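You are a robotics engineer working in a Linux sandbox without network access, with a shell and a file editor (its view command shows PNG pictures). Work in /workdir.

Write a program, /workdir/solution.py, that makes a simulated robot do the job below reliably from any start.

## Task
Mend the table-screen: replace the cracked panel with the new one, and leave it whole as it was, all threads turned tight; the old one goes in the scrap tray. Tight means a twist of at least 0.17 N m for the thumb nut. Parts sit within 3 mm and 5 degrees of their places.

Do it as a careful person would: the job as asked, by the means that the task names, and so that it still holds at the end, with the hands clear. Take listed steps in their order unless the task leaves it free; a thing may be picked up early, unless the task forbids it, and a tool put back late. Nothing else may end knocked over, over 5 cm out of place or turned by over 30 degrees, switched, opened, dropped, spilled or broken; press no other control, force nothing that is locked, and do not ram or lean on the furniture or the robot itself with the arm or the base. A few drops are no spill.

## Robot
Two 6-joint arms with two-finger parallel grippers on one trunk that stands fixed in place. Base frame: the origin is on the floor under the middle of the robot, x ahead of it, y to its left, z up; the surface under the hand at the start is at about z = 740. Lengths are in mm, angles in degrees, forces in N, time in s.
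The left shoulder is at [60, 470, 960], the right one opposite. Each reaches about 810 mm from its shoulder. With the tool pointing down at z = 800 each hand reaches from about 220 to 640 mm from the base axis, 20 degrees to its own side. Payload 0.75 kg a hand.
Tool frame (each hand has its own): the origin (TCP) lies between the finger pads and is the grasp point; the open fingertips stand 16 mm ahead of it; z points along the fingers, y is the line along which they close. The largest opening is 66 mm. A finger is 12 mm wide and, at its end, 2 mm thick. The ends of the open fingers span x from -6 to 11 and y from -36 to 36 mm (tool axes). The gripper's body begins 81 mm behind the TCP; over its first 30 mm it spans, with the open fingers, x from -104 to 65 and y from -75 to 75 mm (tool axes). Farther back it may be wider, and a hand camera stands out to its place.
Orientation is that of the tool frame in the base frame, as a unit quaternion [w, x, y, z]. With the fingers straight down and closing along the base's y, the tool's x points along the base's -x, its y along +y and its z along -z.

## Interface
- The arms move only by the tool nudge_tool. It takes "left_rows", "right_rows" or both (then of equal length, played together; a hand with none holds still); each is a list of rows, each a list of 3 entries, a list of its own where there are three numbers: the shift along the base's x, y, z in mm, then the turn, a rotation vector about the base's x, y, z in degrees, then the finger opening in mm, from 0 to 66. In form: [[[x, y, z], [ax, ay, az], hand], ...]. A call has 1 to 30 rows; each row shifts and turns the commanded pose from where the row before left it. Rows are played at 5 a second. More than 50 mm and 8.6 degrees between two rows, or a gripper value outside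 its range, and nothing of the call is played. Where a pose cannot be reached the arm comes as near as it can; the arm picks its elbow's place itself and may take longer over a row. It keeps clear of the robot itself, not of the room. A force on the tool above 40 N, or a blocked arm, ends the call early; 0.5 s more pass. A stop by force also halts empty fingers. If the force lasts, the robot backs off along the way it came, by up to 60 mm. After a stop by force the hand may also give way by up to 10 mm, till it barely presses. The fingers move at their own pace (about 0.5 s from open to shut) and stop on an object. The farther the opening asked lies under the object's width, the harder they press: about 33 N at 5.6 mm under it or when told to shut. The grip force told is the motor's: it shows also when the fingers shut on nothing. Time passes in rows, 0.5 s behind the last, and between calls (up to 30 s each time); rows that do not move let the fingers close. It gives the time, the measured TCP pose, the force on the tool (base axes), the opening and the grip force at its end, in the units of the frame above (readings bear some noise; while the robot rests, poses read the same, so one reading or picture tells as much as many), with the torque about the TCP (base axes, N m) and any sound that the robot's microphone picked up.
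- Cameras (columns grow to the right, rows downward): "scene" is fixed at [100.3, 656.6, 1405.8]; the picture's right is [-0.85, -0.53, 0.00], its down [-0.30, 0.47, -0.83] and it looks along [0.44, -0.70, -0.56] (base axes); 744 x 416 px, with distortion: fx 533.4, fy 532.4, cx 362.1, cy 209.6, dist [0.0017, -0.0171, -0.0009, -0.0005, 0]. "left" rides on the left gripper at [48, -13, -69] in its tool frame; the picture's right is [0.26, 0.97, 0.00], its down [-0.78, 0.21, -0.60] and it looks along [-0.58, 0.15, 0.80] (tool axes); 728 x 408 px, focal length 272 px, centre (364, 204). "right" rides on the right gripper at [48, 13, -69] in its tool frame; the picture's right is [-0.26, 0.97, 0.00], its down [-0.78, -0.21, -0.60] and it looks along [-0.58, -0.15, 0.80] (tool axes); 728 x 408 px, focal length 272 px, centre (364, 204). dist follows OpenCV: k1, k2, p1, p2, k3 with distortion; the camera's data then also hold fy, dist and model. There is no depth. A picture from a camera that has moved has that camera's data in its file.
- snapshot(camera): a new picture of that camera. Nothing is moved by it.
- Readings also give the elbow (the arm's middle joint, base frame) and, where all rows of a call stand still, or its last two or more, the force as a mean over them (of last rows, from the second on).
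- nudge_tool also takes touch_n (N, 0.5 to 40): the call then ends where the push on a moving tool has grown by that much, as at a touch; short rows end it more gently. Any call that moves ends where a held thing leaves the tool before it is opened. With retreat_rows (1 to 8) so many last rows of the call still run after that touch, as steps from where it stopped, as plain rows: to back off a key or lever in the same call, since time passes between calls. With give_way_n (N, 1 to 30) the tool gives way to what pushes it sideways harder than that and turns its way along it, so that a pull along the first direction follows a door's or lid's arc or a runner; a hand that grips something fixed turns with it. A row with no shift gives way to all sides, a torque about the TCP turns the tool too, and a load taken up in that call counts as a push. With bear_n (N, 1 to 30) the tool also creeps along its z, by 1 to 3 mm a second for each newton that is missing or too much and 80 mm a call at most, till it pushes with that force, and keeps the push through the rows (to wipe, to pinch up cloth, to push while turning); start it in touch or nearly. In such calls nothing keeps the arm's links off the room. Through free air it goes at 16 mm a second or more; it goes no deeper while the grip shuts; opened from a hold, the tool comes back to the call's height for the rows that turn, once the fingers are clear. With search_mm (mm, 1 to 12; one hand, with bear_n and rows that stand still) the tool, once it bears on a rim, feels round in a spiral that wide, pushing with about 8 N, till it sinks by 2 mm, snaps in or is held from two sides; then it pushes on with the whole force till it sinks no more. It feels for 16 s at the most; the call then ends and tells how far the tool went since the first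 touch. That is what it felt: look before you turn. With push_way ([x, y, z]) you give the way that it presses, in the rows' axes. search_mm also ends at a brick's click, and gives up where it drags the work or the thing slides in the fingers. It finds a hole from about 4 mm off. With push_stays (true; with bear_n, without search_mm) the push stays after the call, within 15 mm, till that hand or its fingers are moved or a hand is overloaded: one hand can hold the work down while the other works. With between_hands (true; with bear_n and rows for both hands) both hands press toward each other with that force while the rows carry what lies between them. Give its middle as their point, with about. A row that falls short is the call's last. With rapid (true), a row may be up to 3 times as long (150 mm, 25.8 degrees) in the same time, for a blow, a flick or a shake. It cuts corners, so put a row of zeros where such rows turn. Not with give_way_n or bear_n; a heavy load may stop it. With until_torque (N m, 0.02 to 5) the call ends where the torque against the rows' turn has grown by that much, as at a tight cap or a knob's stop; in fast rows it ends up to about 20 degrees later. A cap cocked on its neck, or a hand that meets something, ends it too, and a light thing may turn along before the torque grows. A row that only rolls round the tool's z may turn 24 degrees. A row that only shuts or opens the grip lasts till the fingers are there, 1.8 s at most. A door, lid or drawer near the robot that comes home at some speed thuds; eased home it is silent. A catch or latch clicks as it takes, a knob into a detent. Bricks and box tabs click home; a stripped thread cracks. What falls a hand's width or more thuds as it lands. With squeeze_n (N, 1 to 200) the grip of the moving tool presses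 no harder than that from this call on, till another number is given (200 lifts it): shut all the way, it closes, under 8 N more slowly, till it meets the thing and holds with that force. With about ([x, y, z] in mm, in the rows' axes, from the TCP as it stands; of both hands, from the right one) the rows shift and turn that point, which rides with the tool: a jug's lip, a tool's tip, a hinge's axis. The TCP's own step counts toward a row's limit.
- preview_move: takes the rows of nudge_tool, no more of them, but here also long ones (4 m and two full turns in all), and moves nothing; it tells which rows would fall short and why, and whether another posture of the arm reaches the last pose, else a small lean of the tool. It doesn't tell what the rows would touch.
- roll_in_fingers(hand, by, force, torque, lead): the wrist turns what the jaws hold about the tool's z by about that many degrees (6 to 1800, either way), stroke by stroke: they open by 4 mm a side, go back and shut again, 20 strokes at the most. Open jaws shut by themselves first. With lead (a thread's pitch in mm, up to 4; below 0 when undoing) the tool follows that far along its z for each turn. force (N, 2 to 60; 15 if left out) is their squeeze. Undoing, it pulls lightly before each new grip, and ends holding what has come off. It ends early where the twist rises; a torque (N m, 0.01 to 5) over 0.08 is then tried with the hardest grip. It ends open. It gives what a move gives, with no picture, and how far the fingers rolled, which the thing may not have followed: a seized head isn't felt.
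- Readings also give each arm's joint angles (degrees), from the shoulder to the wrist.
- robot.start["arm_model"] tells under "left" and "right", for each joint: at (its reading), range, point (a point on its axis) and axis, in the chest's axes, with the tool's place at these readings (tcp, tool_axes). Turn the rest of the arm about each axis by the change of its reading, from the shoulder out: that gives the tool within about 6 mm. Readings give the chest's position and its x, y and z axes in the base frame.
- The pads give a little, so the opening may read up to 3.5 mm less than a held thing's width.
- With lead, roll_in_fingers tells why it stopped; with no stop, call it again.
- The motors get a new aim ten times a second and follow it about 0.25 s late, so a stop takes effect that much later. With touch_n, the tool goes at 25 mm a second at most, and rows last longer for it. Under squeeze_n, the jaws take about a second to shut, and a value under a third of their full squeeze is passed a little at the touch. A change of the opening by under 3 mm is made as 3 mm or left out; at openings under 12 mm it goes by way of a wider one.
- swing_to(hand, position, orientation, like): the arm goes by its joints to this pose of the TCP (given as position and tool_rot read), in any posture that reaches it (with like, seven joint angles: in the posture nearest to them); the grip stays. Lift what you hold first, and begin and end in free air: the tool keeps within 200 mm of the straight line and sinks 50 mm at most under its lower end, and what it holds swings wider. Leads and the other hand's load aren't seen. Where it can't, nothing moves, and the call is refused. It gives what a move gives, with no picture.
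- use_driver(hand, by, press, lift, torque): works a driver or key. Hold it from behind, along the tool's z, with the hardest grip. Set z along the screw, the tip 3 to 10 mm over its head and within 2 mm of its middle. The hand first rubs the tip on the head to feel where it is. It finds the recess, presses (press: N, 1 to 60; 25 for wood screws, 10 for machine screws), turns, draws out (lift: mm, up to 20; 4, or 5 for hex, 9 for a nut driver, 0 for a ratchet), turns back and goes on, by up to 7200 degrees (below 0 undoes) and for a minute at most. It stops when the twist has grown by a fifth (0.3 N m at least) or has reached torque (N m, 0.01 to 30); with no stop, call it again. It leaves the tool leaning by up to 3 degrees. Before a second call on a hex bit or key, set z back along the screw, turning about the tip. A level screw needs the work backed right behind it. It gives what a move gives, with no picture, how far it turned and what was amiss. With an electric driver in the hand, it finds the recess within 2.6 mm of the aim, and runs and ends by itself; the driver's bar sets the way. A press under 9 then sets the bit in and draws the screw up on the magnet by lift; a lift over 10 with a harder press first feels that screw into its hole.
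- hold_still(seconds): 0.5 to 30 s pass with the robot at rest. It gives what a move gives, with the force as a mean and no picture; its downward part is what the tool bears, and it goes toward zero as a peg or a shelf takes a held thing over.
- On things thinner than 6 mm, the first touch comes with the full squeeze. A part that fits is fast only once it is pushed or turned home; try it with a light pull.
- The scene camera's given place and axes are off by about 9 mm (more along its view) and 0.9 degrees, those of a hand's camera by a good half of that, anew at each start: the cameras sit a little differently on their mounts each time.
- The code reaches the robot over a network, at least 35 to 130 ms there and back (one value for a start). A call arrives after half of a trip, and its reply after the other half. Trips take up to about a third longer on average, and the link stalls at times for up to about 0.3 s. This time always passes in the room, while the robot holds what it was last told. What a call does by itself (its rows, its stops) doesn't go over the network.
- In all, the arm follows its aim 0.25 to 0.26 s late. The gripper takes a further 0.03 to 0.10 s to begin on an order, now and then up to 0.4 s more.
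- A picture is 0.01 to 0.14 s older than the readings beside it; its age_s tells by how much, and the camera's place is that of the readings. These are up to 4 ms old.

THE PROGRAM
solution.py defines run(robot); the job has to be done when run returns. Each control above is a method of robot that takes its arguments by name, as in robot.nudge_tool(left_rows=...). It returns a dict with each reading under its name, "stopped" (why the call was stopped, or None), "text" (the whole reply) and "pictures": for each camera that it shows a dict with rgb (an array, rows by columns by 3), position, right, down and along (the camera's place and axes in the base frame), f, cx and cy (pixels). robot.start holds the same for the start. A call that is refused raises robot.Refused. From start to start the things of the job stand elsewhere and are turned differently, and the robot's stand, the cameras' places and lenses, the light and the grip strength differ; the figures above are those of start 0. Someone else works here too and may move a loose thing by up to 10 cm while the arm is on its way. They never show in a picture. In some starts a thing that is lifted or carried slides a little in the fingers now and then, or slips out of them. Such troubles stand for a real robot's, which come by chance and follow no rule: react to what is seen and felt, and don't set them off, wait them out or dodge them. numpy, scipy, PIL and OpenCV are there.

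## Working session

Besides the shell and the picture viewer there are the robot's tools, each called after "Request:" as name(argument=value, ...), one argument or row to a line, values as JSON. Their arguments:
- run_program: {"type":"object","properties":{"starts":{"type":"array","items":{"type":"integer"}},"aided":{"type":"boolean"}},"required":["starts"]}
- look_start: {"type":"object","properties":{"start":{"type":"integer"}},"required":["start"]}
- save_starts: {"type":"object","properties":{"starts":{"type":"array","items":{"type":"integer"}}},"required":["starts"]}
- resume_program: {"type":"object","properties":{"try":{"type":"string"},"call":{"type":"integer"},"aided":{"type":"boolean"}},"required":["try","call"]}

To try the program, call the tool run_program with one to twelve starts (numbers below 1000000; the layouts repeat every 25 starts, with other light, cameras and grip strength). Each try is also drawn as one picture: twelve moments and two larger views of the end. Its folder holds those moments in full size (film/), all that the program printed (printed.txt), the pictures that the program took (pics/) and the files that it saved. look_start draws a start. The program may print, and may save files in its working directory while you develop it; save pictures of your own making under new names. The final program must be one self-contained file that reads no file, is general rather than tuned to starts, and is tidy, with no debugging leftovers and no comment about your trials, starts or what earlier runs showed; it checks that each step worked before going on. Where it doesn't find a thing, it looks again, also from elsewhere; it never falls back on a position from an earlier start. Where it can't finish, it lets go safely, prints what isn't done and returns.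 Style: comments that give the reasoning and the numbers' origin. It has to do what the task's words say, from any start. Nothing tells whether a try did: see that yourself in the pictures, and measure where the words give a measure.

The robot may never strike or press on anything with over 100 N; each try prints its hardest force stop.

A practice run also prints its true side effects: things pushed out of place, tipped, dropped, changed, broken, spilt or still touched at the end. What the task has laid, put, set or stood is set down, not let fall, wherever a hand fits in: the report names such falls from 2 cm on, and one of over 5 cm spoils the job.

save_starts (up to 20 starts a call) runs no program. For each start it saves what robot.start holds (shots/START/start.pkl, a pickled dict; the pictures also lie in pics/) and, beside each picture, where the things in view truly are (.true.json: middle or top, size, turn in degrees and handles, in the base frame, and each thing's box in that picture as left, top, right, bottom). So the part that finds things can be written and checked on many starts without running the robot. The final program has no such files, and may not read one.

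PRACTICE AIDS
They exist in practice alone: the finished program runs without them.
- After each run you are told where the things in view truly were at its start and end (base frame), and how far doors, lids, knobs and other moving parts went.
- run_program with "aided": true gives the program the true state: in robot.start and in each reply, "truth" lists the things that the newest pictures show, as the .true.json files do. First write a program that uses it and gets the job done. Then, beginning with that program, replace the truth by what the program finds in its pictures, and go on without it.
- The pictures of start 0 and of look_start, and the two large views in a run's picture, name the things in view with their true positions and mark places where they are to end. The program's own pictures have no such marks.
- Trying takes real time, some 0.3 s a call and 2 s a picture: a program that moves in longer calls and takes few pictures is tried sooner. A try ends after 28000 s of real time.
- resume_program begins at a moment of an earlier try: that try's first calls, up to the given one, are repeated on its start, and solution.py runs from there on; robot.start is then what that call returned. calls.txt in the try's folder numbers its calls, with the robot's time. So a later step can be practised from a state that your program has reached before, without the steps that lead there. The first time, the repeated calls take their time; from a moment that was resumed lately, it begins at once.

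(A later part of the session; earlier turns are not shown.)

View /workdir/dev/m1.png

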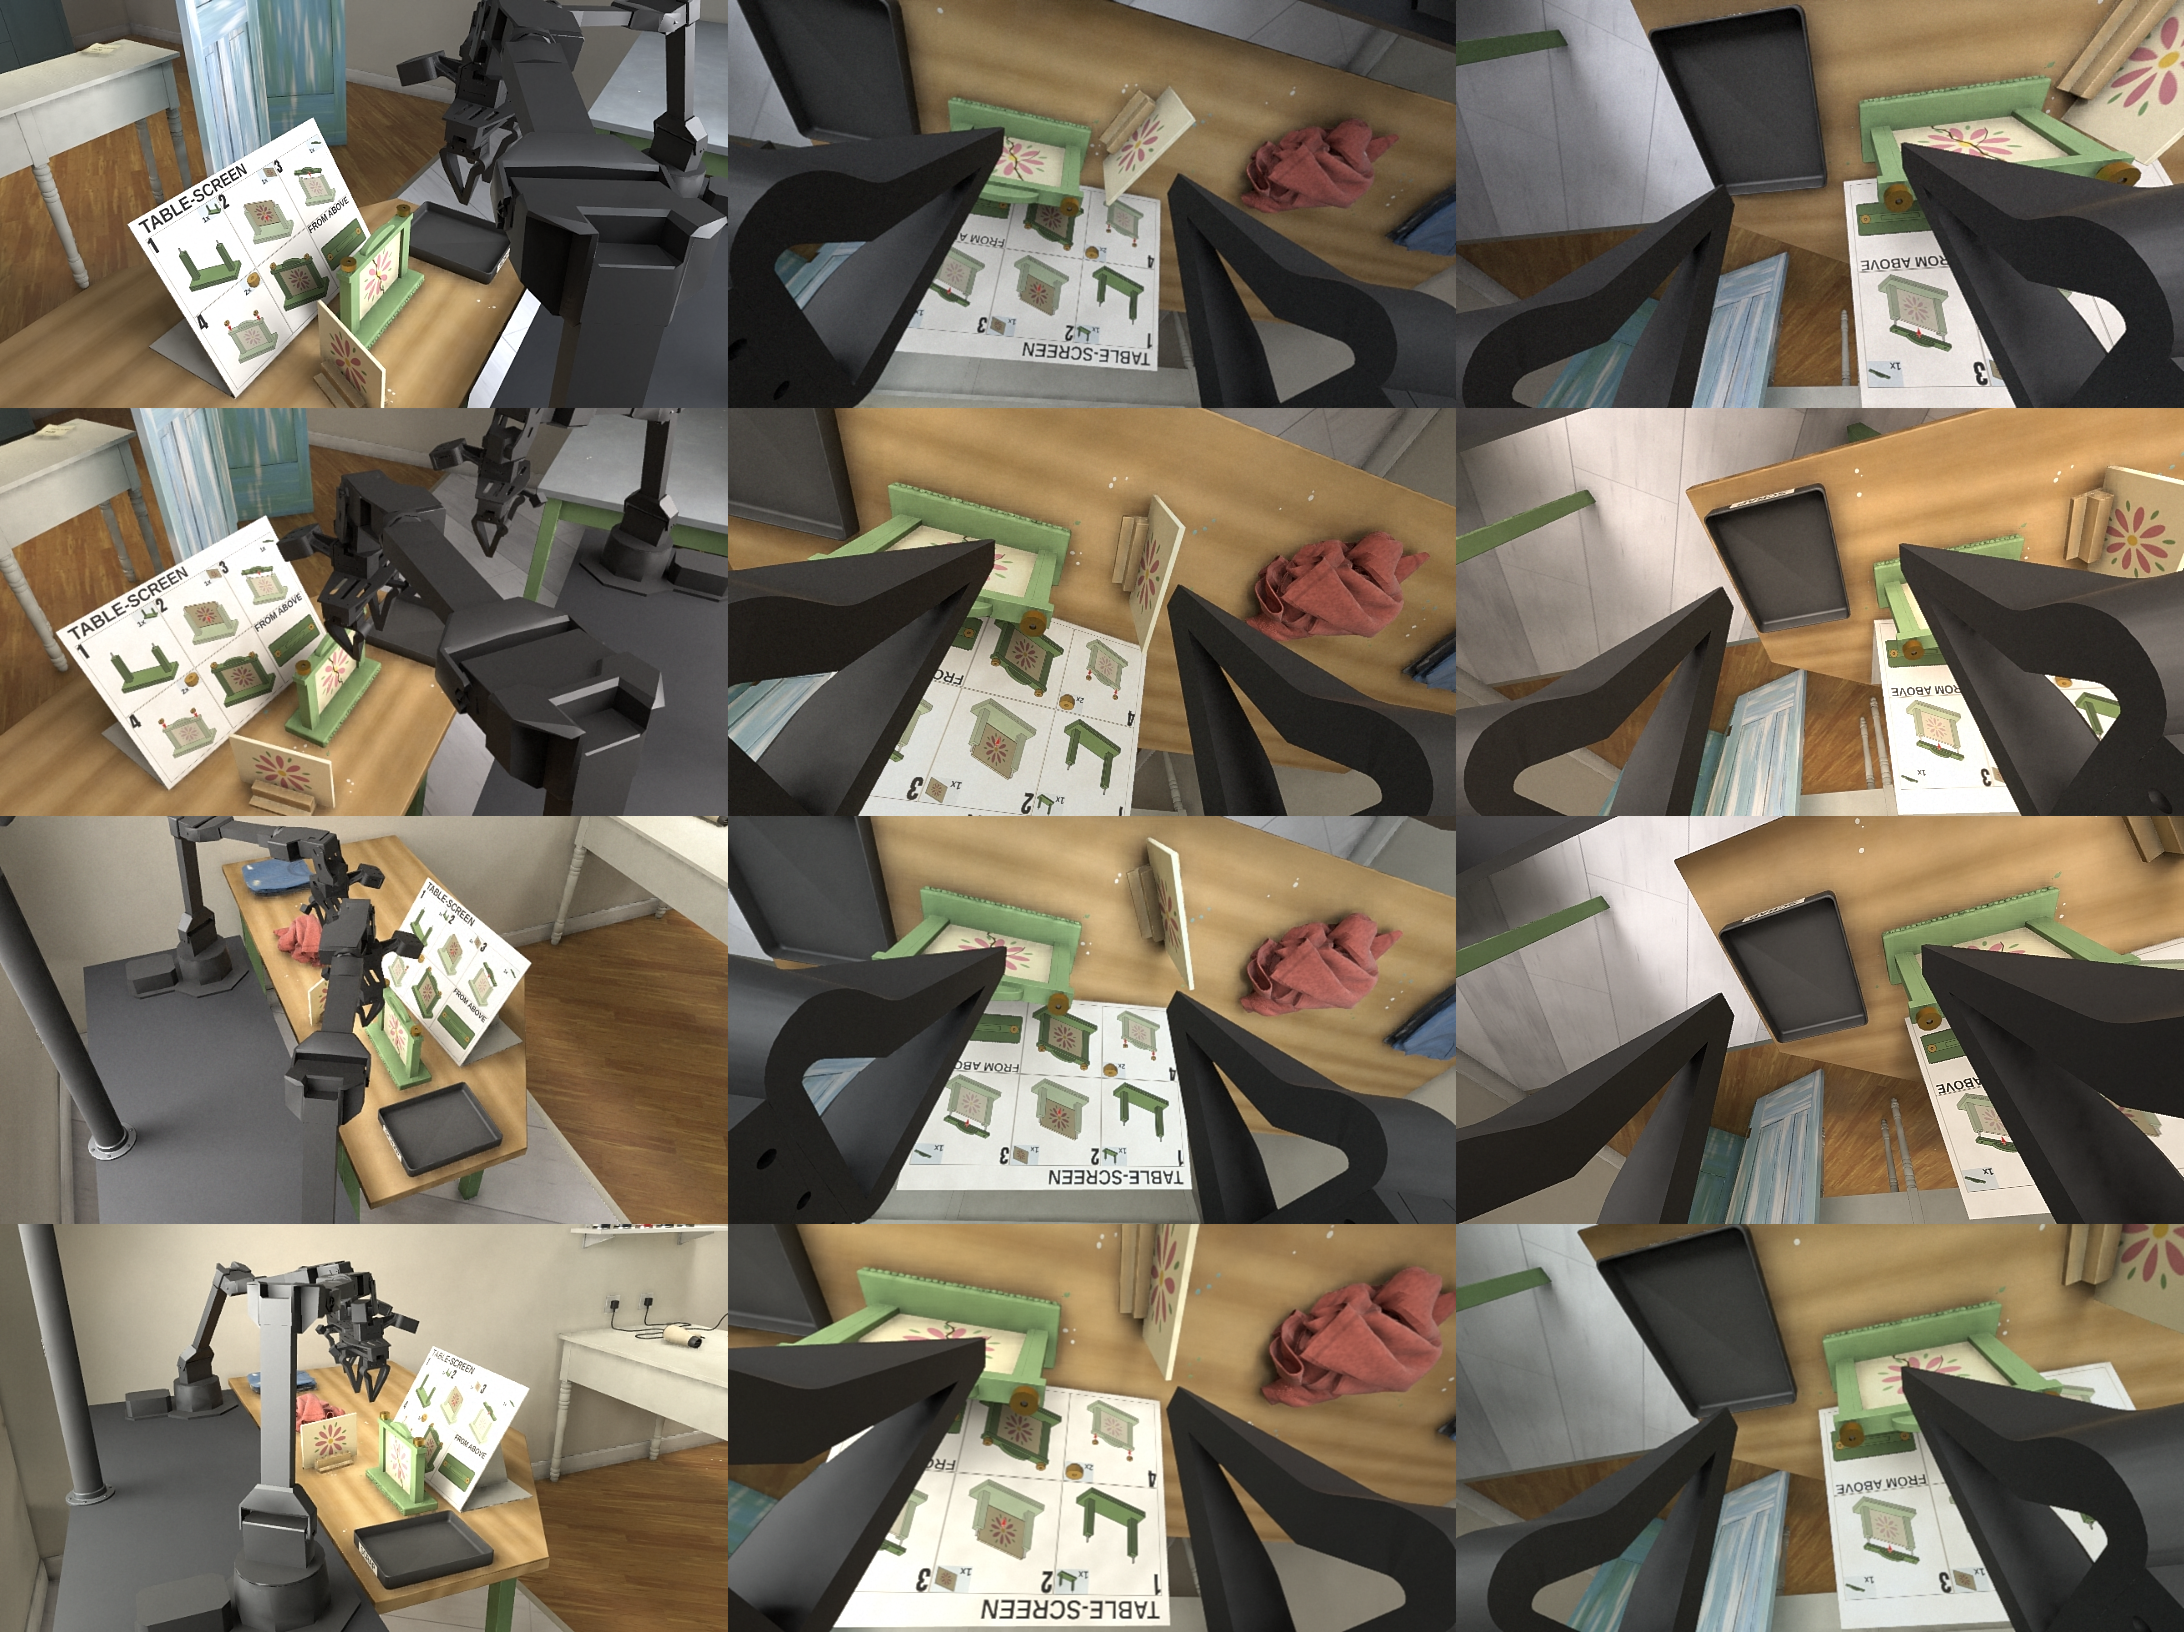

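View /workdir/dev/m2.png

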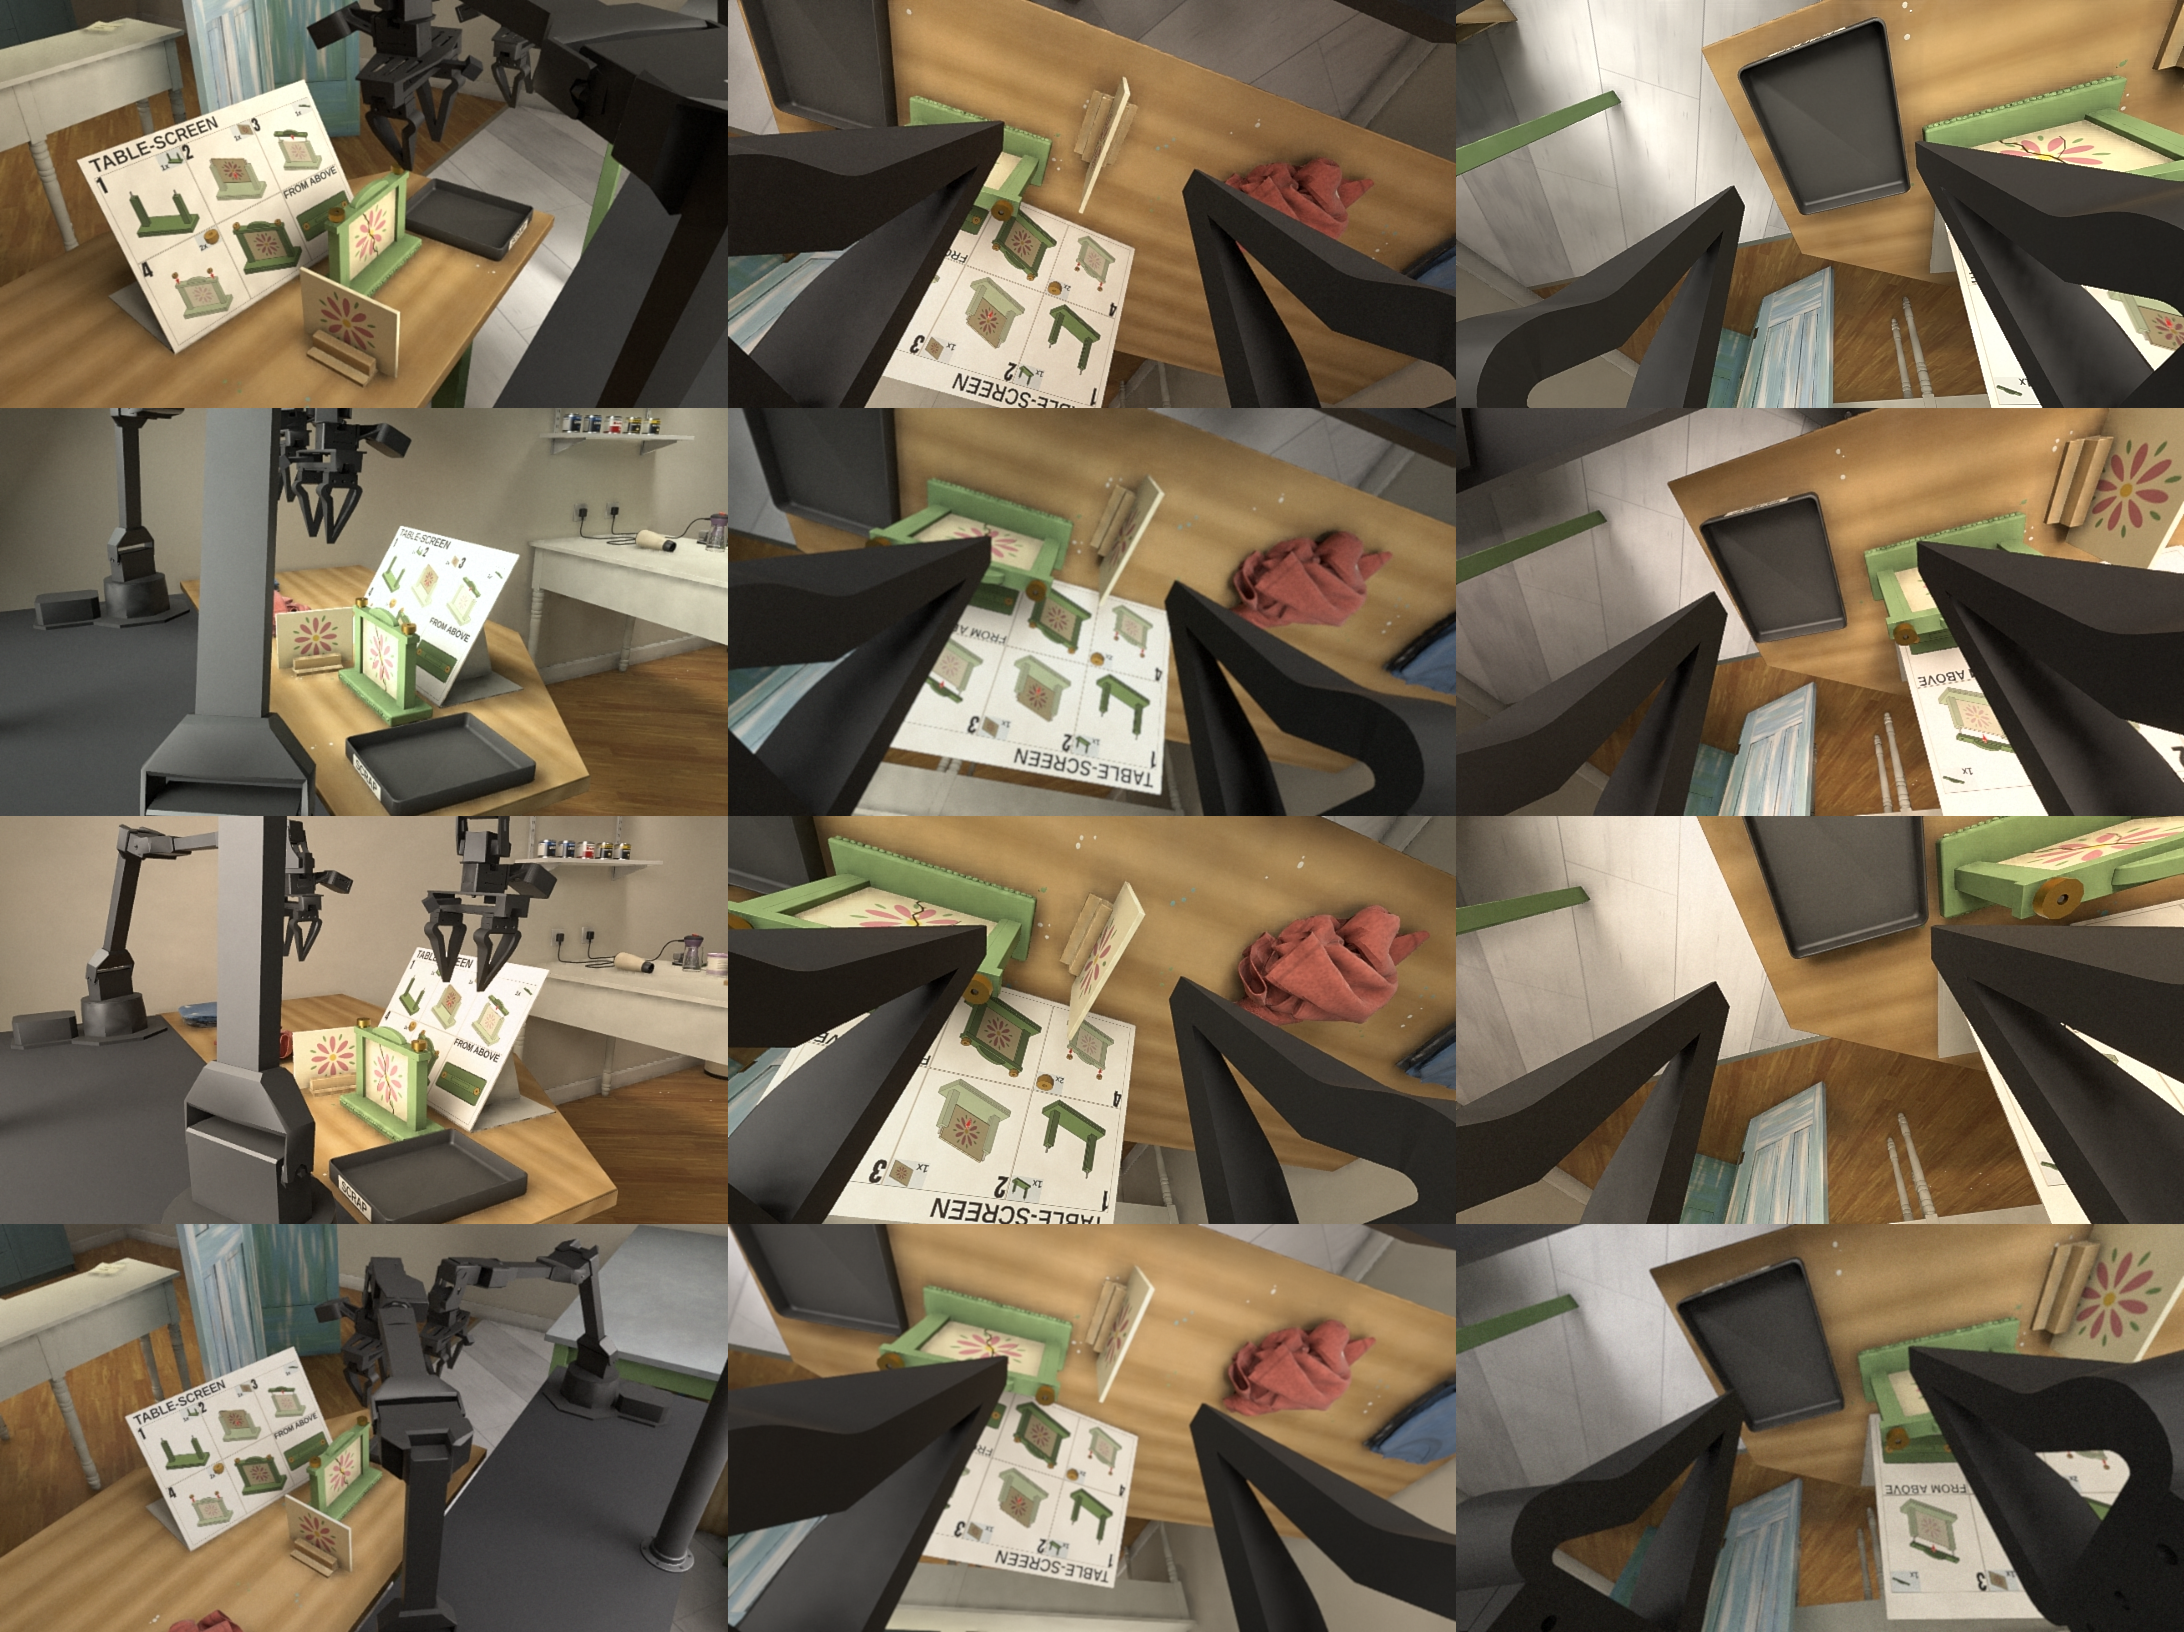

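```bash
cd /workdir; cat > solution.py <<'E'
import numpy as np, time, pickle
from scipy.spatial.transform import Rotation as Rot
def q2R(q): return Rot.from_quat([q[1],q[2],q[3],q[0]]).as_matrix()
DOWN=np.diag([-1.,1,-1])
def Rz(a): return Rot.from_euler('z',a,degrees=True).as_matrix()
def Ry(a): return Rot.from_euler('y',a,degrees=True).as_matrix()
def Rx(a): return Rot.from_euler('x',a,degrees=True).as_matrix()
def run(robot):
    st=robot.start
    print(dir(robot))
    T={}
    for t in st['truth'] if isinstance(st['truth'],list) else st['truth']['things']:
        if 'centre' in t: T.setdefault(t['name'],[]).append(t)
    S=np.array(T['table screen stand'][0]['centre']); S[2]=0
    cmd={h:[np.array(st[h+'_position']),q2R(st[h+'_tool_rot'])] for h in('left','right')}
    log=[]
    def move(h,p,R,g=66):
        p=np.array(p,float)
        dp=p-cmd[h][0]; dr=Rot.from_matrix(R@cmd[h][1].T).as_rotvec(degrees=True)
        n=int(max(1,np.ceil(np.linalg.norm(dp)/30),np.ceil(np.linalg.norm(dr)/8)))
        rows=[[list(dp/n),list(dr/n),g]]*n+[[[0,0,0],[0,0,0],g]]*2
        t=time.time()
        r=robot.nudge_tool(**{h+'_rows':rows})
        cmd[h]=[p,R]
        print(h,'wall',round(time.time()-t,2),'t',r['time'],'err',np.round(np.array(r[h+'_position'])-p,1),np.round(Rot.from_matrix(q2R(r[h+'_tool_rot'])@R.T).as_rotvec(degrees=True),2),r['stopped'],list(r.get('pictures',{})),r[h+'_wrist_force'],r[h+'_joint angles'])
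        return r
    def snap(c):
        t=time.time()
        r=robot.snapshot(camera=c)
        print('snap',round(time.time()-t,2),list(r))
        log.append(r)
        return r
    r=move('right',S+[-120,-300,1080],DOWN); print(r['text']); print(list(r))
    move('left',S+[-60,88,1000],DOWN); r=snap('left'); print(r['text'])
    move('left',S+[-30,88,960],DOWN); snap('left')
    move('left',S+[0,88,940],DOWN); snap('left')
    move('left',S+[0,0,990],DOWN); snap('left')
    move('left',S+[0,0,990],Rz(-90)@DOWN); snap('left')
    move('left',S+[0,50,950],Rz(-90)@DOWN); snap('left')
    move('left',S+[0,0,1000],DOWN)
    move('left',S+[-60,0,960],Ry(-30)@DOWN); snap('left')
    move('left',S+[-60,0,900],Ry(-50)@DOWN); snap('left')
    move('left',S+[-60,0,1020],Ry(-20)@DOWN); snap('left')
    move('left',S+[-60,0,1020],Ry(-20)@DOWN,30); snap('left')
    move('left',S+[-60,0,1020],Ry(-20)@DOWN,0); snap('left')
    pickle.dump(log,open('log.pkl','wb'))
E
```

```text
(no output)
```

Request:
run_program(
  starts=[0],
  aided=true,
)

```text
start 0: the program ran to its end; ended at 25 s after 24 calls; force stops 0; side effects: none; picture: runs/003_start0/film.png
truly, at the start (base frame, mm): new panel middle [382.0, 222.0, 807.0], turned -23.0 degrees; crest rail middle [440.0, 45.0, 894.0], turned -90.0 degrees; thumb nut middle [440.0, 133.0, 899.0], turned -90.0 degrees; thumb nut middle [440.0, -43.0, 899.0], turned -90.0 degrees; cracked panel middle [440.0, 45.0, 819.0], turned -90.0 degrees; scrap tray top [397.0, -201.0, 744.0], turned -91.0 degrees; scrap tray middle [397.0, -201.0, 755.0], turned -91.0 degrees; table screen stand middle [440.0, 45.0, 822.0], turned -90.0 degrees; slotted holder middle [382.0, 222.0, 755.0], turned -23.0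 degrees; table screen leaflet middle [614.0, 115.0, 873.0], turned -90.0 degrees
truly, at the end (base frame, mm): new panel middle [382.0, 222.0, 807.0], turned -23.0 degrees; crest rail middle [440.0, 45.0, 894.0], turned -90.0 degrees; thumb nut middle [440.0, 133.0, 899.0], turned -90.0 degrees; thumb nut middle [440.0, -43.0, 899.0], turned -90.0 degrees; cracked panel middle [440.0, 45.0, 819.0], turned -90.0 degrees; scrap tray top [397.0, -201.0, 744.0], turned -91.0 degrees; table screen stand middle [440.0, 45.0, 822.0], turned -90.0 degrees; table screen leaflet middle [614.0, 115.0, 873.0], turned -90.0 degrees; slotted holder middle [382.0, 222.0, 755.0], turned -23.0 degrees; scrap tray middle [397.0, -201.0, 755.0], turned -91.0 degrees
', 'right_tool_rot', 'right_wrist_force', 'right_mean force', 'right_torque', 'right_grip_width', 'right_grasp_force', 'right_joint angles', 'right_elbow', "right joints allow a turn about the tool's z of", 'chest position', 'chest axes', 'truth', 'pictures']
left wall 1.69 t 4.4 err [-2.2  3.  -0.7] [0.34 0.46 0.34] None [] [-4.4, 5.1, -1.1] [46.4, 21.1, 0.0, 72.7, 0.1, 86.8, 46.7]
snap 1.44 ['stopped', 'text', 'taken', 'truth', 'pictures']
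taken
left wall 1.1 t 5.9 err [-3.8  3.1 -0.8] [0.34 0.46 0.34] None [] [-5.4, 5.1, -0.1] [43.9, 26.2, 0.0, 72.2, 0.1, 82.1, 44.1]
snap 1.77 ['stopped', 'text', 'taken', 'truth', 'pictures']
left wall 1.19 t 7.3 err [-3.6  3.7 -1.9] [0.34 0.46 0.23] None [] [-6.6, 5.8, -0.1] [41.5, 31.7, 0.0, 67.0, 0.2, 81.8, 41.6]
snap 1.52 ['stopped', 'text', 'taken', 'truth', 'pictures']
left wall 1.33 t 8.9 err [-1.2  8.5 -6.3] [-0.11  0.11  0.  ] None [] [-1.9, 3.4, 1.2] [47.6, 56.1, 0.0, 13.2, 0.2, 110.7, 47.7]
snap 1.49 ['stopped', 'text', 'taken', 'truth', 'pictures']
left wall 2.75 t 11.3 err [ -3.6   8.7 -14. ] [ 0.49  1.64 30.25] None [] [-2.8, 1.6, -2.1] [47.5, 55.5, 0.0, 16.2, 1.2, 109.6, -12.0]
snap 1.95 ['stopped', 'text', 'taken', 'truth', 'pictures']
left wall 2.48 t 13.1 err [ -4.3  10.8 -18.2] [ 1.15  2.13 30.35] None [] [11.0, -9.9, 0.5] [43.7, 38.0, 0.0, 57.4, 1.2, 86.6, -16.1]
snap 1.36 ['stopped', 'text', 'taken', 'truth', 'pictures']
left wall 4.57 t 16.5 err [-3.4 11.3 -7.4] [ 0.12 -0.46 29.91] None [] [-3.6, 3.6, -0.7] [47.8, 54.5, 0.0, 14.7, -0.5, 110.7, 77.5]
left wall 2.1 t 18.4 err [ -4.5  10.5 -16.4] [-13.42  -0.19  25.92] None [] [3.8, -8.6, -1.2] [62.7, 25.8, 0.0, 81.1, -30.4, 63.1, 103.7]
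snap 1.8 ['stopped', 'text', 'taken', 'truth', 'pictures']
left wall 1.37 t 20.1 err [-3.2 11.2 -1.4] [-23.12  -0.78  19.41] None [] [-0.6, -1.5, 2.3] [68.6, 28.8, 0.0, 95.4, -63.2, 54.0, 137.8]
snap 1.38 ['stopped', 'text', 'taken', 'truth', 'pictures']
left wall 1.6 t 21.9 err [-4.1 11.6 -6.4] [-9.91 -0.74 28.16] None [] [-4.5, 7.8, -2.9] [59.4, 25.4, 0.0, 65.5, -18.1, 79.3, 91.1]
snap 1.99 ['stopped', 'text', 'taken', 'truth', 'pictures']
left wall 1.08 t 23.4 err [-4.2 11.4 -6.5] [-9.87 -0.61 27.92] None [] [-1.9, 3.8, -0.7] [59.4, 25.4, 0.0, 65.4, -18.0, 79.3, 90.8]
snap 1.42 ['stopped', 'text', 'taken', 'truth', 'pictures']
left wall 1.01 t 24.8 err [-4.2 11.3 -6.5] [-9.87 -0.61 27.92] None [] [-3.8, 7.1, -2.7] [59.4, 25.5, 0.0, 65.4, -18.0, 79.3, 90.8]
snap 1.5 ['stopped', 'text', 'taken', 'truth', 'pictures']
```

```bash
cd /workdir; ls runs/003_start0 runs/003_start0/pics; head -c 2500 runs/003_start0/printed.txt; cat runs/003_start0/calls.txt | cut -c1-200 | head -12
cat > dev/grid.py <<'E'
import sys,numpy as np
from PIL import Image,ImageDraw
out=sys.argv[1]; nc=int(sys.argv[2]); fs=sys.argv[3:]
ims=[Image.open(f).convert('RGB') for f in fs]
w,h=max(i.width for i in ims),max(i.height for i in ims)
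G=Image.new('RGB',(w*nc,h*((len(ims)+nc-1)//nc)))
for k,i in enumerate(ims):
    ImageDraw.Draw(i).text((4,4),fs[k].split('/')[-1],fill=(255,255,0))
    G.paste(i,((k%nc)*w,(k//nc)*h))
G.save(out)
E
python3 dev/grid.py dev/g.png 3 runs/003_start0/pics/*left.png
```

```text
runs/003_start0:
calls.txt
film
film.png
log.pkl
pics
printed.txt
solution.py

runs/003_start0/pics:
000_left.json
000_left.png
000_right.json
000_right.png
000_scene.json
000_scene.png
003_left.json
003_left.png
006_left.json
006_left.png
008_left.json
008_left.png
010_left.json
010_left.png
013_left.json
013_left.png
015_left.json
015_left.png
019_left.json
019_left.png
021_left.json
021_left.png
024_left.json
024_left.png
026_left.json
026_left.png
028_left.json
028_left.png
['Refused', '__class__', '__delattr__', '__dict__', '__dir__', '__doc__', '__eq__', '__firstlineno__', '__format__', '__ge__', '__getattr__', '__getattribute__', '__getstate__', '__gt__', '__hash__', '__init__', '__init_subclass__', '__le__', '__lt__', '__module__', '__ne__', '__new__', '__reduce__', '__reduce_ex__', '__repr__', '__setattr__', '__sizeof__', '__static_attributes__', '__str__', '__subclasshook__', '__weakref__', '_answer', '_n', 'start']
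right wall 2.23 t 2.2 err [2.2 1.7 0.9] [ 0.11  0.11 -0.11] None [] [4.8, 5.5, 1.2] [39.5, -3.6, 0.0, 90.2, 0.2, 93.4, 39.5]
time: 2.2
left_position: [263.6, 119.6, 1095.3]
left_tool_rot: [-0.004, 0.002, 1.0, 0.006]
left_wrist_force: [-1.9, 2.4, -2.6]
left_mean force: [-1.63, 2.61, -2.53]
left_torque: [-0.07, -0.04, 0.01]
left_grip_width: 65.9
left_grasp_force: 0.1
left_joint angles: [59.8, 10.3, 0.0, 70.0, 0.0, 100.5, 59.6]
left_elbow: [116.9, 373.1, 1243.9]
right_position: [322.2, -253.3, 1080.9]
right_tool_rot: [-0.001, 0.001, 1.0, 0.001]
right_wrist_force: [4.8, 5.5, 1.2]
right_mean force: [5.17, 4.38, 1.97]
right_torque: [0.08, -0.17, 0.0]
right_grip_width: 65.9
right_grasp_force: 0.0
right_joint angles: [39.5, -3.6, 0.0, 90.2, 0.2, 93.4, 39.5]
right_elbow: [91.0, -444.0, 1263.0]
right joints allow a turn about the tool's z of: [130.0, -210.0]
chest position: [-0.0, 0.1, 959.9]
chest axes: [[1.0, 0.0, 0.0], [0.0, 1.0, 0.0], [0.0, 0.0, 1.0]]
['stopped', 'text', 'time', 'left_position', 'left_tool_rot', 'left_wrist_force', 'left_mean force', 'left_torque', 'left_grip_width', 'left_grasp_force', 'left_joint angles', 'left_elbow', 'right_position', 'right_tool_rot', 'right_wrist_force', 'right_mean force', 'right_torque', 'right_grip_width', 'right_grasp_force', 'right_joint angles', 'right_elbow', "right joints allow a turn about the tool's z of", 'chest position', 'chest axes', 'truth', 'pictures']
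left wall 1.69 t 4.4 err [-2.2  3.  -0.7] [0.34 0.46 0.34] None [] [-4.4, 5.1, -1.1] [46.4, 21.1, 0.0, 72.7, 0.1, 86.8, 46.7]
snap 1.44 ['stopped', 'text', 'taken', 'truth', 'pictures']
taken
left wall 1.1 t 5.9 err [-3.8  3.1 -0.8] [0.34 0.46 0.34] None [] [-5.4, 5.1, -0.1] [43.9, 26.2, 0.0, 72.2, 0.1, 82.1, 44.1]
snap 1.77 ['stopped', 'text', 'taken', 'truth', 'pictures']
left wall 1.19 t 7.3 err [-3.6  3.7 -1.9] [0.34 0.46 0.23] None [] [-6.6, 5.8, -0.1] [41.5, 31.7, 0.0, 67.0, 0.2, 81.8, 41.6]
snap 1.52 ['stopped', 'text', 'taken', 'truth', 'pictures']
left wall 1.33 t 8.9 err [-1.2  8.5 -6.3] [-0.11  0.11 1 2.2 s nudge_tool
2 4.4 s nudge_tool
3 4.5 s snapshot
4 5.9 s nudge_tool
5 5.9 s snapshot
6 7.3 s nudge_tool
7 7.4 s snapshot
8 8.9 s nudge_tool
9 8.9 s snapshot
10 11.3 s nudge_tool
11 11.4 s snapshot
12 13.1 s nudge_tool
```

View /workdir/dev/g.png

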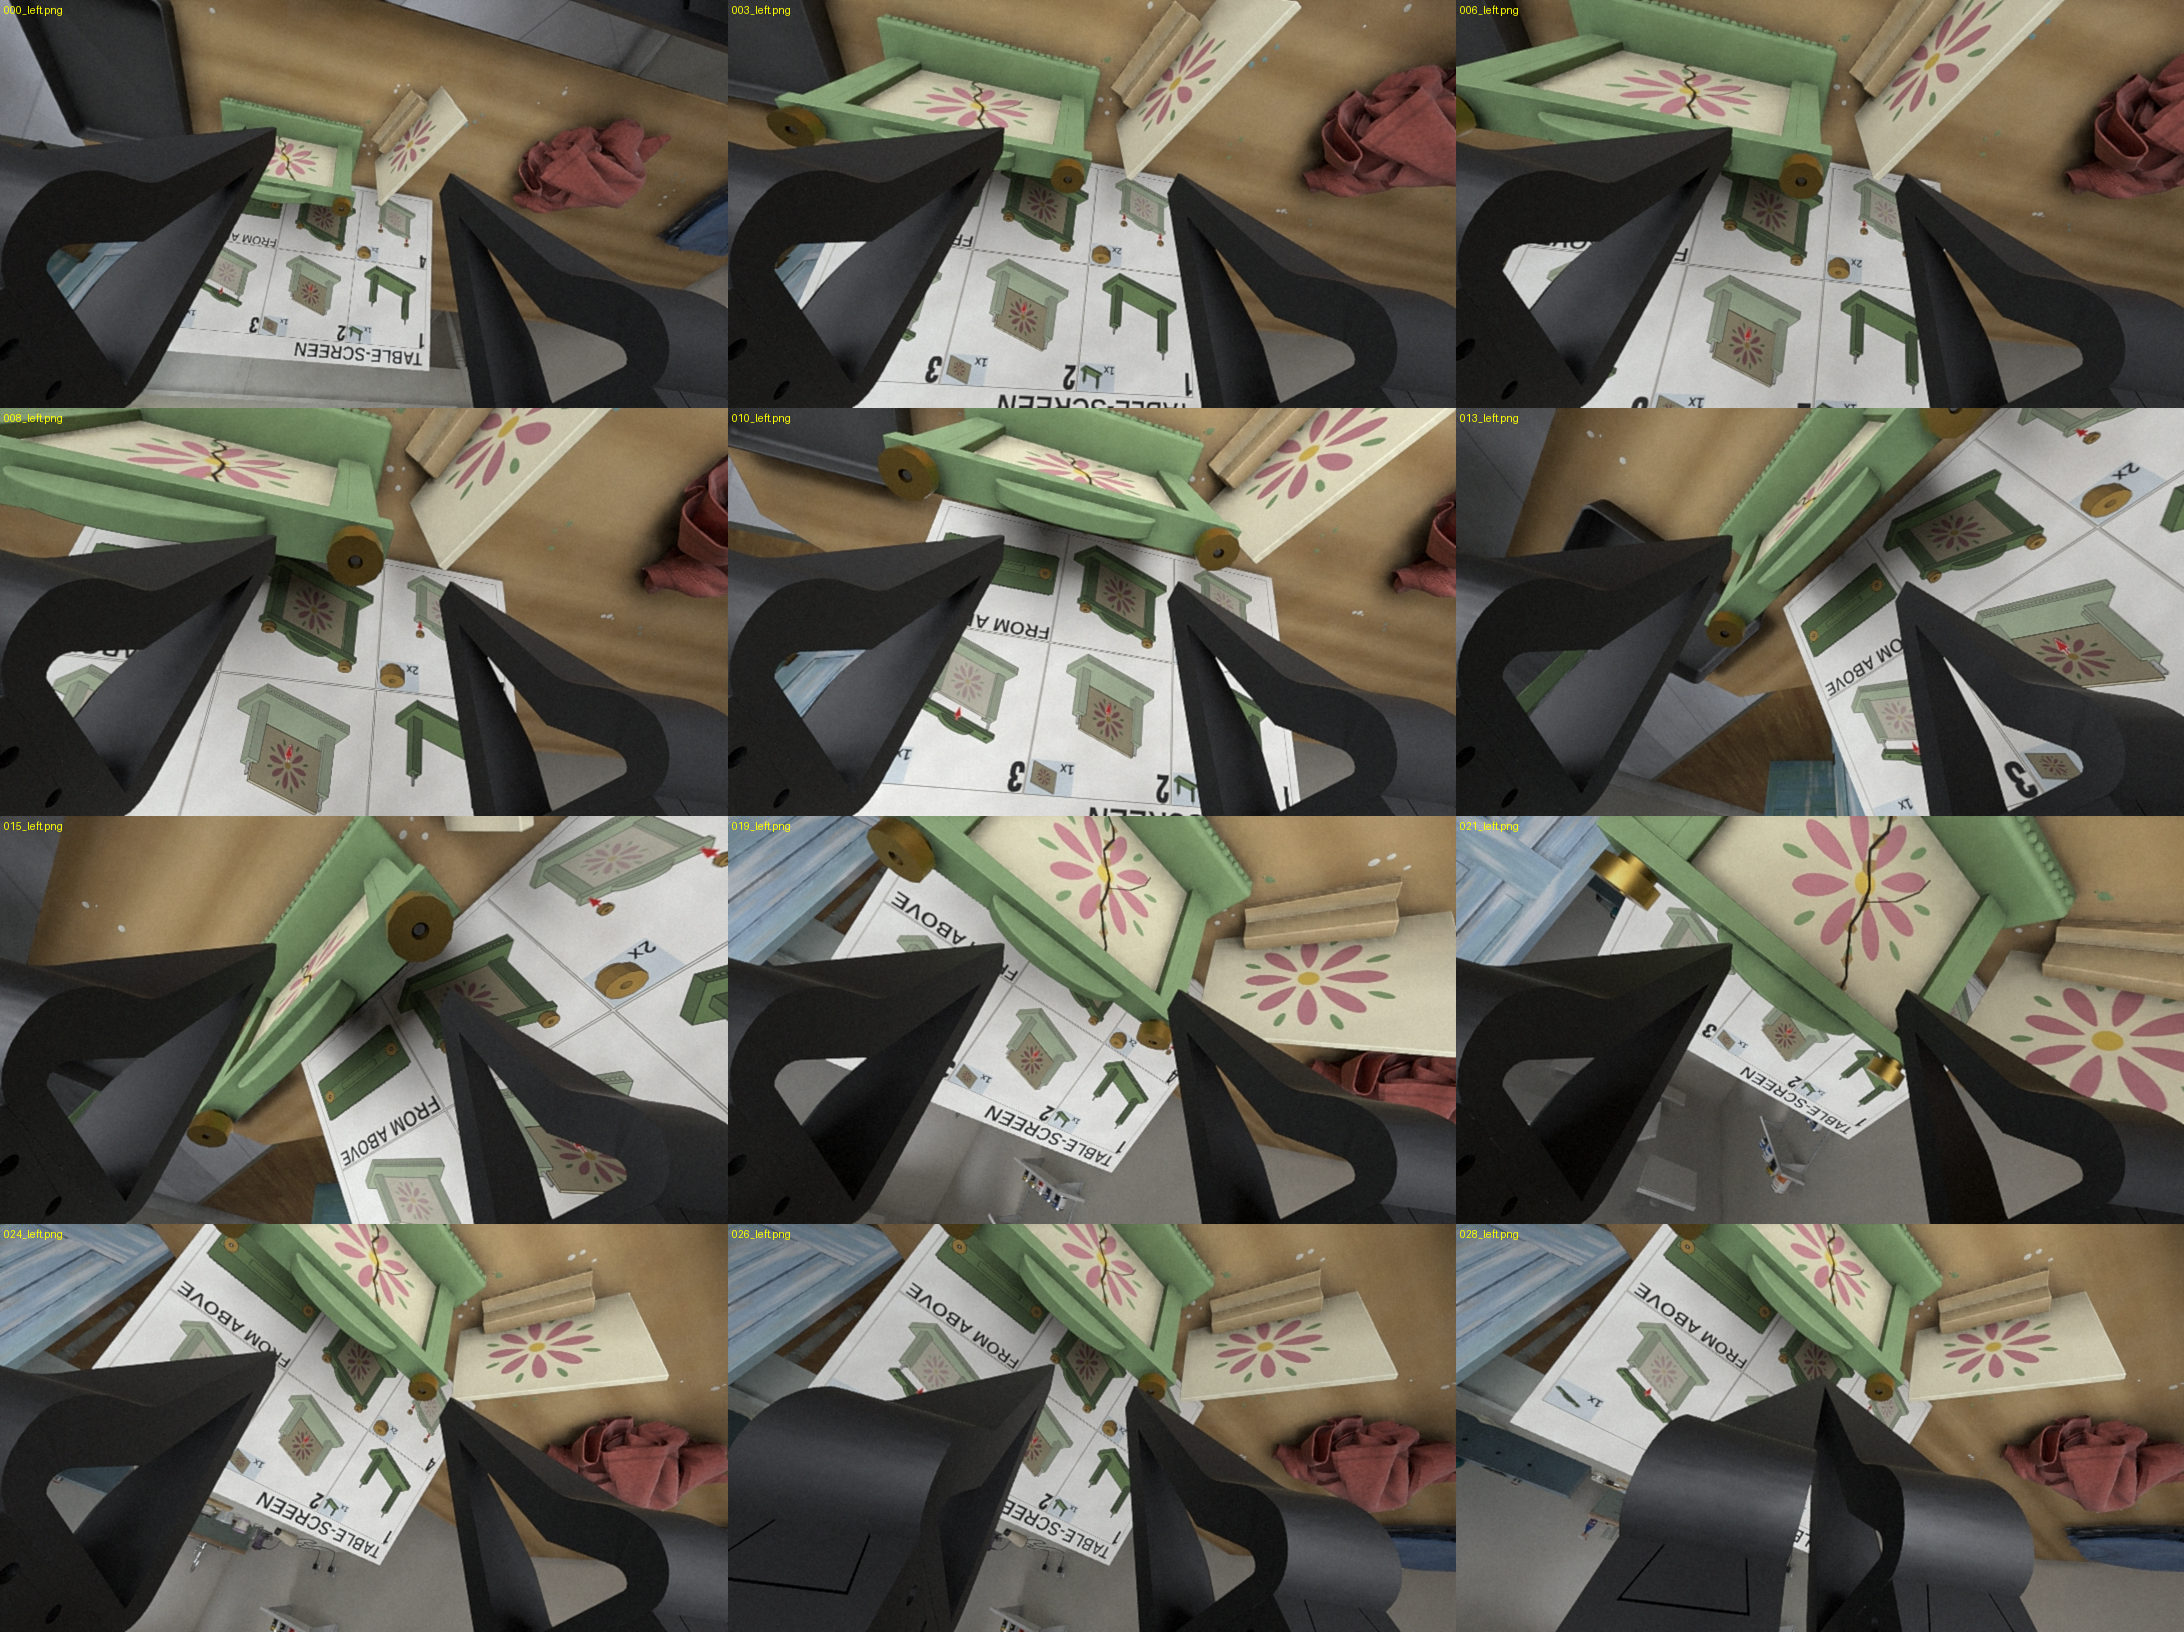

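```bash
cd /workdir; cat > dev/crop.py <<'E'
import sys,numpy as np
from PIL import Image,ImageDraw
# crop.py out zoom ncol file:x0,y0,x1,y1 ...
out=sys.argv[1]; z=float(sys.argv[2]); nc=int(sys.argv[3]); ims=[]
for a in sys.argv[4:]:
    f,b=a.split(':'); b=[int(v) for v in b.split(',')]
    i=Image.open(f).convert('RGB').crop(b); ims.append(i.resize((int(i.width*z),int(i.height*z)),Image.BICUBIC))
w,h=max(i.width for i in ims),max(i.height for i in ims)
G=Image.new('RGB',(w*nc,h*((len(ims)+nc-1)//nc)))
for k,i in enumerate(ims): G.paste(i,((k%nc)*w,(k//nc)*h))
G.save(out)
E
P=runs/003_start0/pics; python3 dev/crop.py dev/g.png 4 2 $P/021_left.png:110,0,310,130 $P/015_left.png:300,20,500,170 $P/021_left.png:400,20,640,170  $P/013_left.png:480,160,728,310
python3 - <<'E'
import pickle,numpy as np
for s in range(25):
    d=pickle.load(open(f'/workdir/shots/{s}/start.pkl','rb'))
    m=d['arm_model']
    print(s,m['left']['point'][1],m['right']['point'][1],m['left']['range']==m['right']['range'],d['chest position'],[round(np.linalg.norm(np.subtract(m[h]['point'][a],m[h]['point'][b])),1) for h in m for a,b in((1,3),(3,5))],[round(np.linalg.norm(np.subtract(m[h]['point'][5],m[h]['tcp'])),1) for h in m]) if s%5==0 else 0
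E
```

```text
0 [60.0, 470.0, 0.0] [60.0, -470.0, 0.0] True [-0.0, 0.1, 959.9] [np.float64(305.8), np.float64(300.0), np.float64(305.8), np.float64(300.0)] [np.float64(199.7), np.float64(199.7)]
5 [60.0, 470.0, 0.0] [60.0, -470.0, 0.0] True [0.1, 0.1, 959.9] [np.float64(305.9), np.float64(300.0), np.float64(305.9), np.float64(300.0)] [np.float64(199.7), np.float64(199.7)]
10 [60.0, 470.0, 0.0] [60.0, -470.0, 0.0] True [0.3, -0.2, 960.0] [np.float64(305.8), np.float64(300.0), np.float64(305.8), np.float64(300.0)] [np.float64(199.7), np.float64(199.7)]
15 [60.0, 470.0, 0.0] [60.0, -470.0, 0.0] True [-0.1, 0.0, 960.0] [np.float64(305.8), np.float64(300.0), np.float64(305.8), np.float64(300.0)] [np.float64(199.7), np.float64(199.7)]
20 [60.0, 470.0, 0.0] [60.0, -470.0, 0.0] True [0.0, 0.2, 960.1] [np.float64(305.8), np.float64(300.1), np.float64(305.8), np.float64(300.0)] [np.float64(199.7), np.float64(199.7)]
```

View /workdir/dev/g.png

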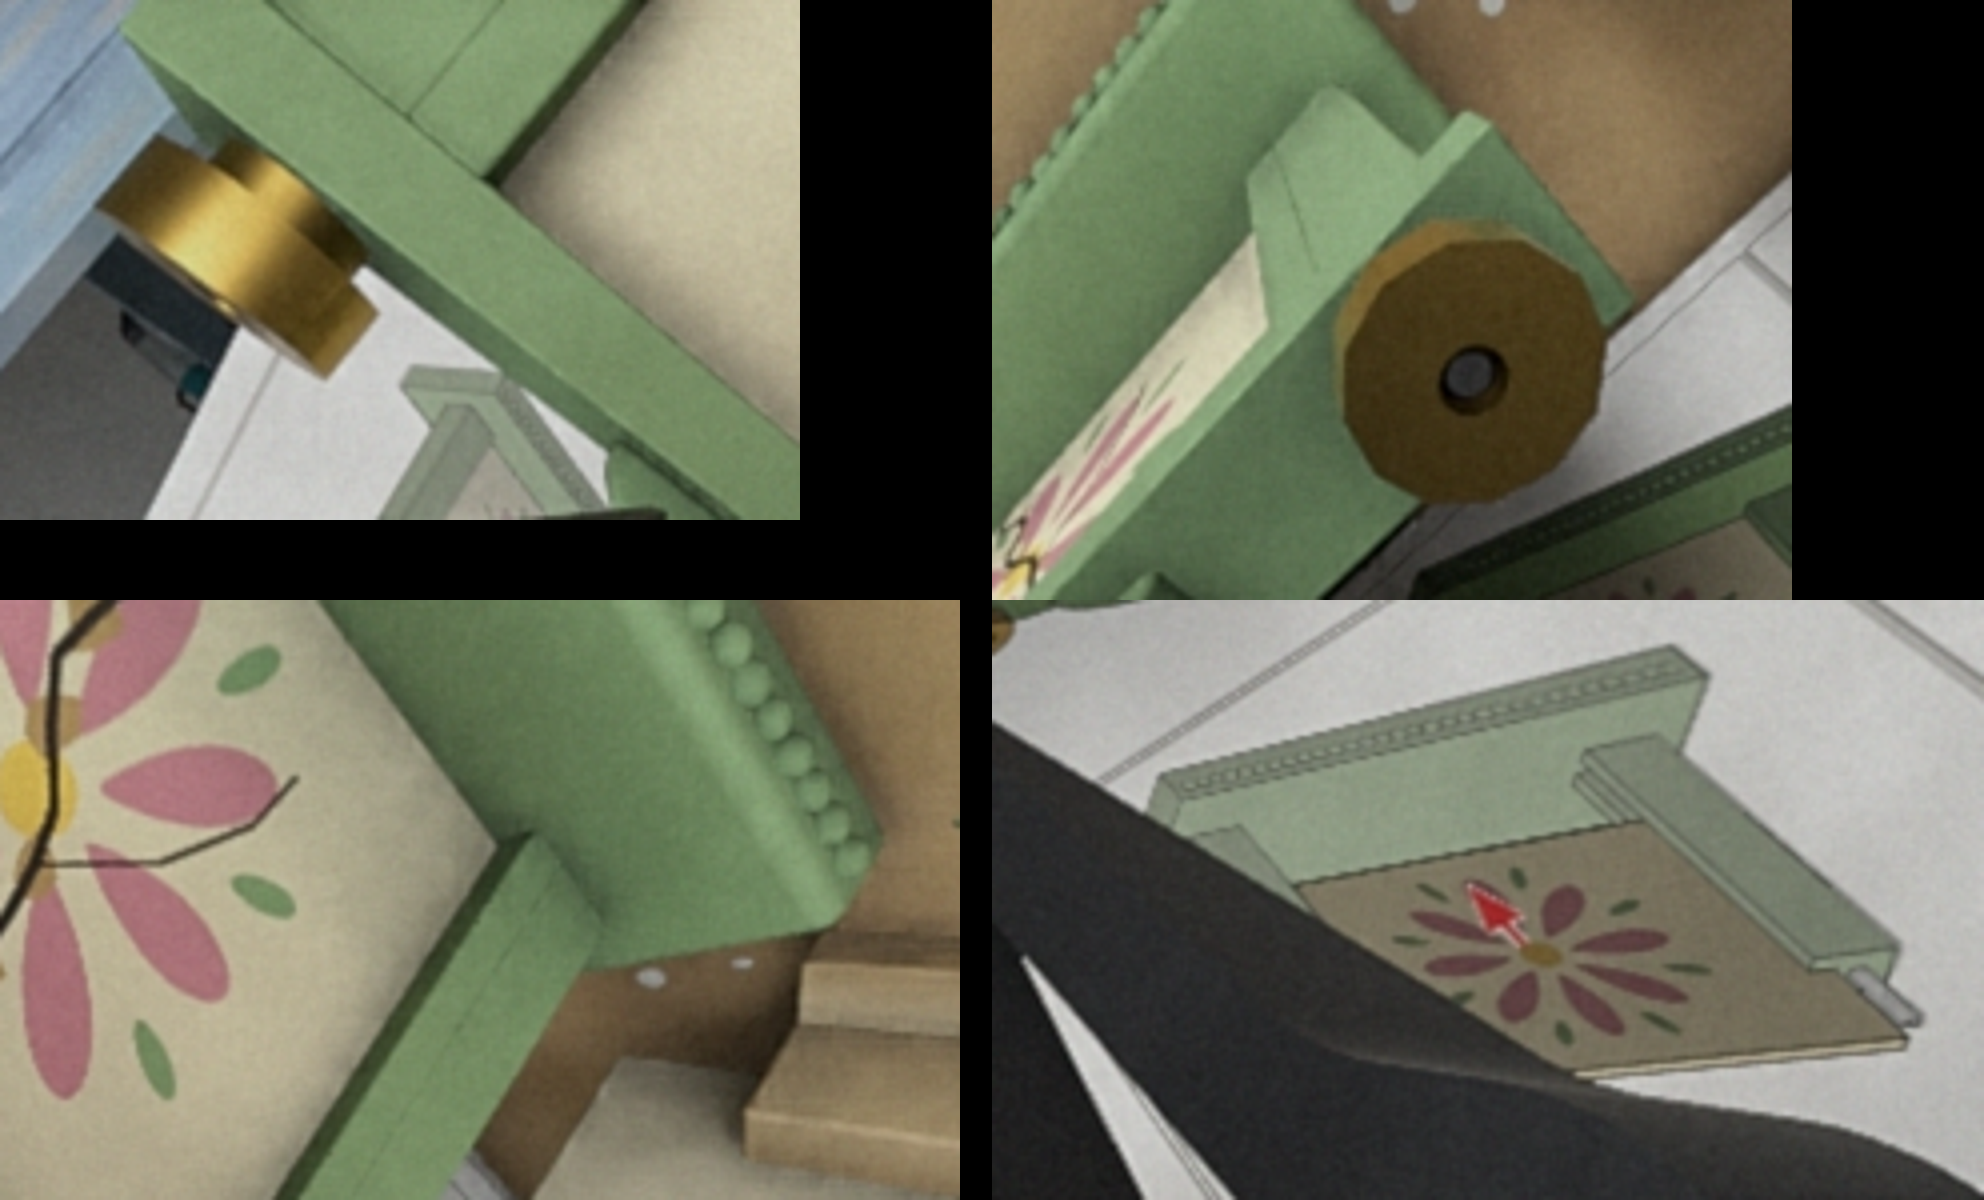

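```bash
cd /workdir; P=runs/003_start0/pics; python3 - <<'E'
from PIL import Image
import numpy as np
P='/workdir/runs/003_start0/pics/'
for n in ('019','026','028'):
    a=np.asarray(Image.open(P+n+'_left.png').convert('RGB')).astype(float)
    Image.fromarray((255*(a/255)**0.5).astype('uint8')).save(f'/workdir/dev/gam{n}.png')
E
python3 dev/crop.py dev/g.png 3 2 dev/gam019.png:200,90,520,290 dev/gam026.png:200,90,520,290 dev/gam028.png:200,90,520,290 dev/gam019.png:0,120,320,320
```

```text
(no output)
```

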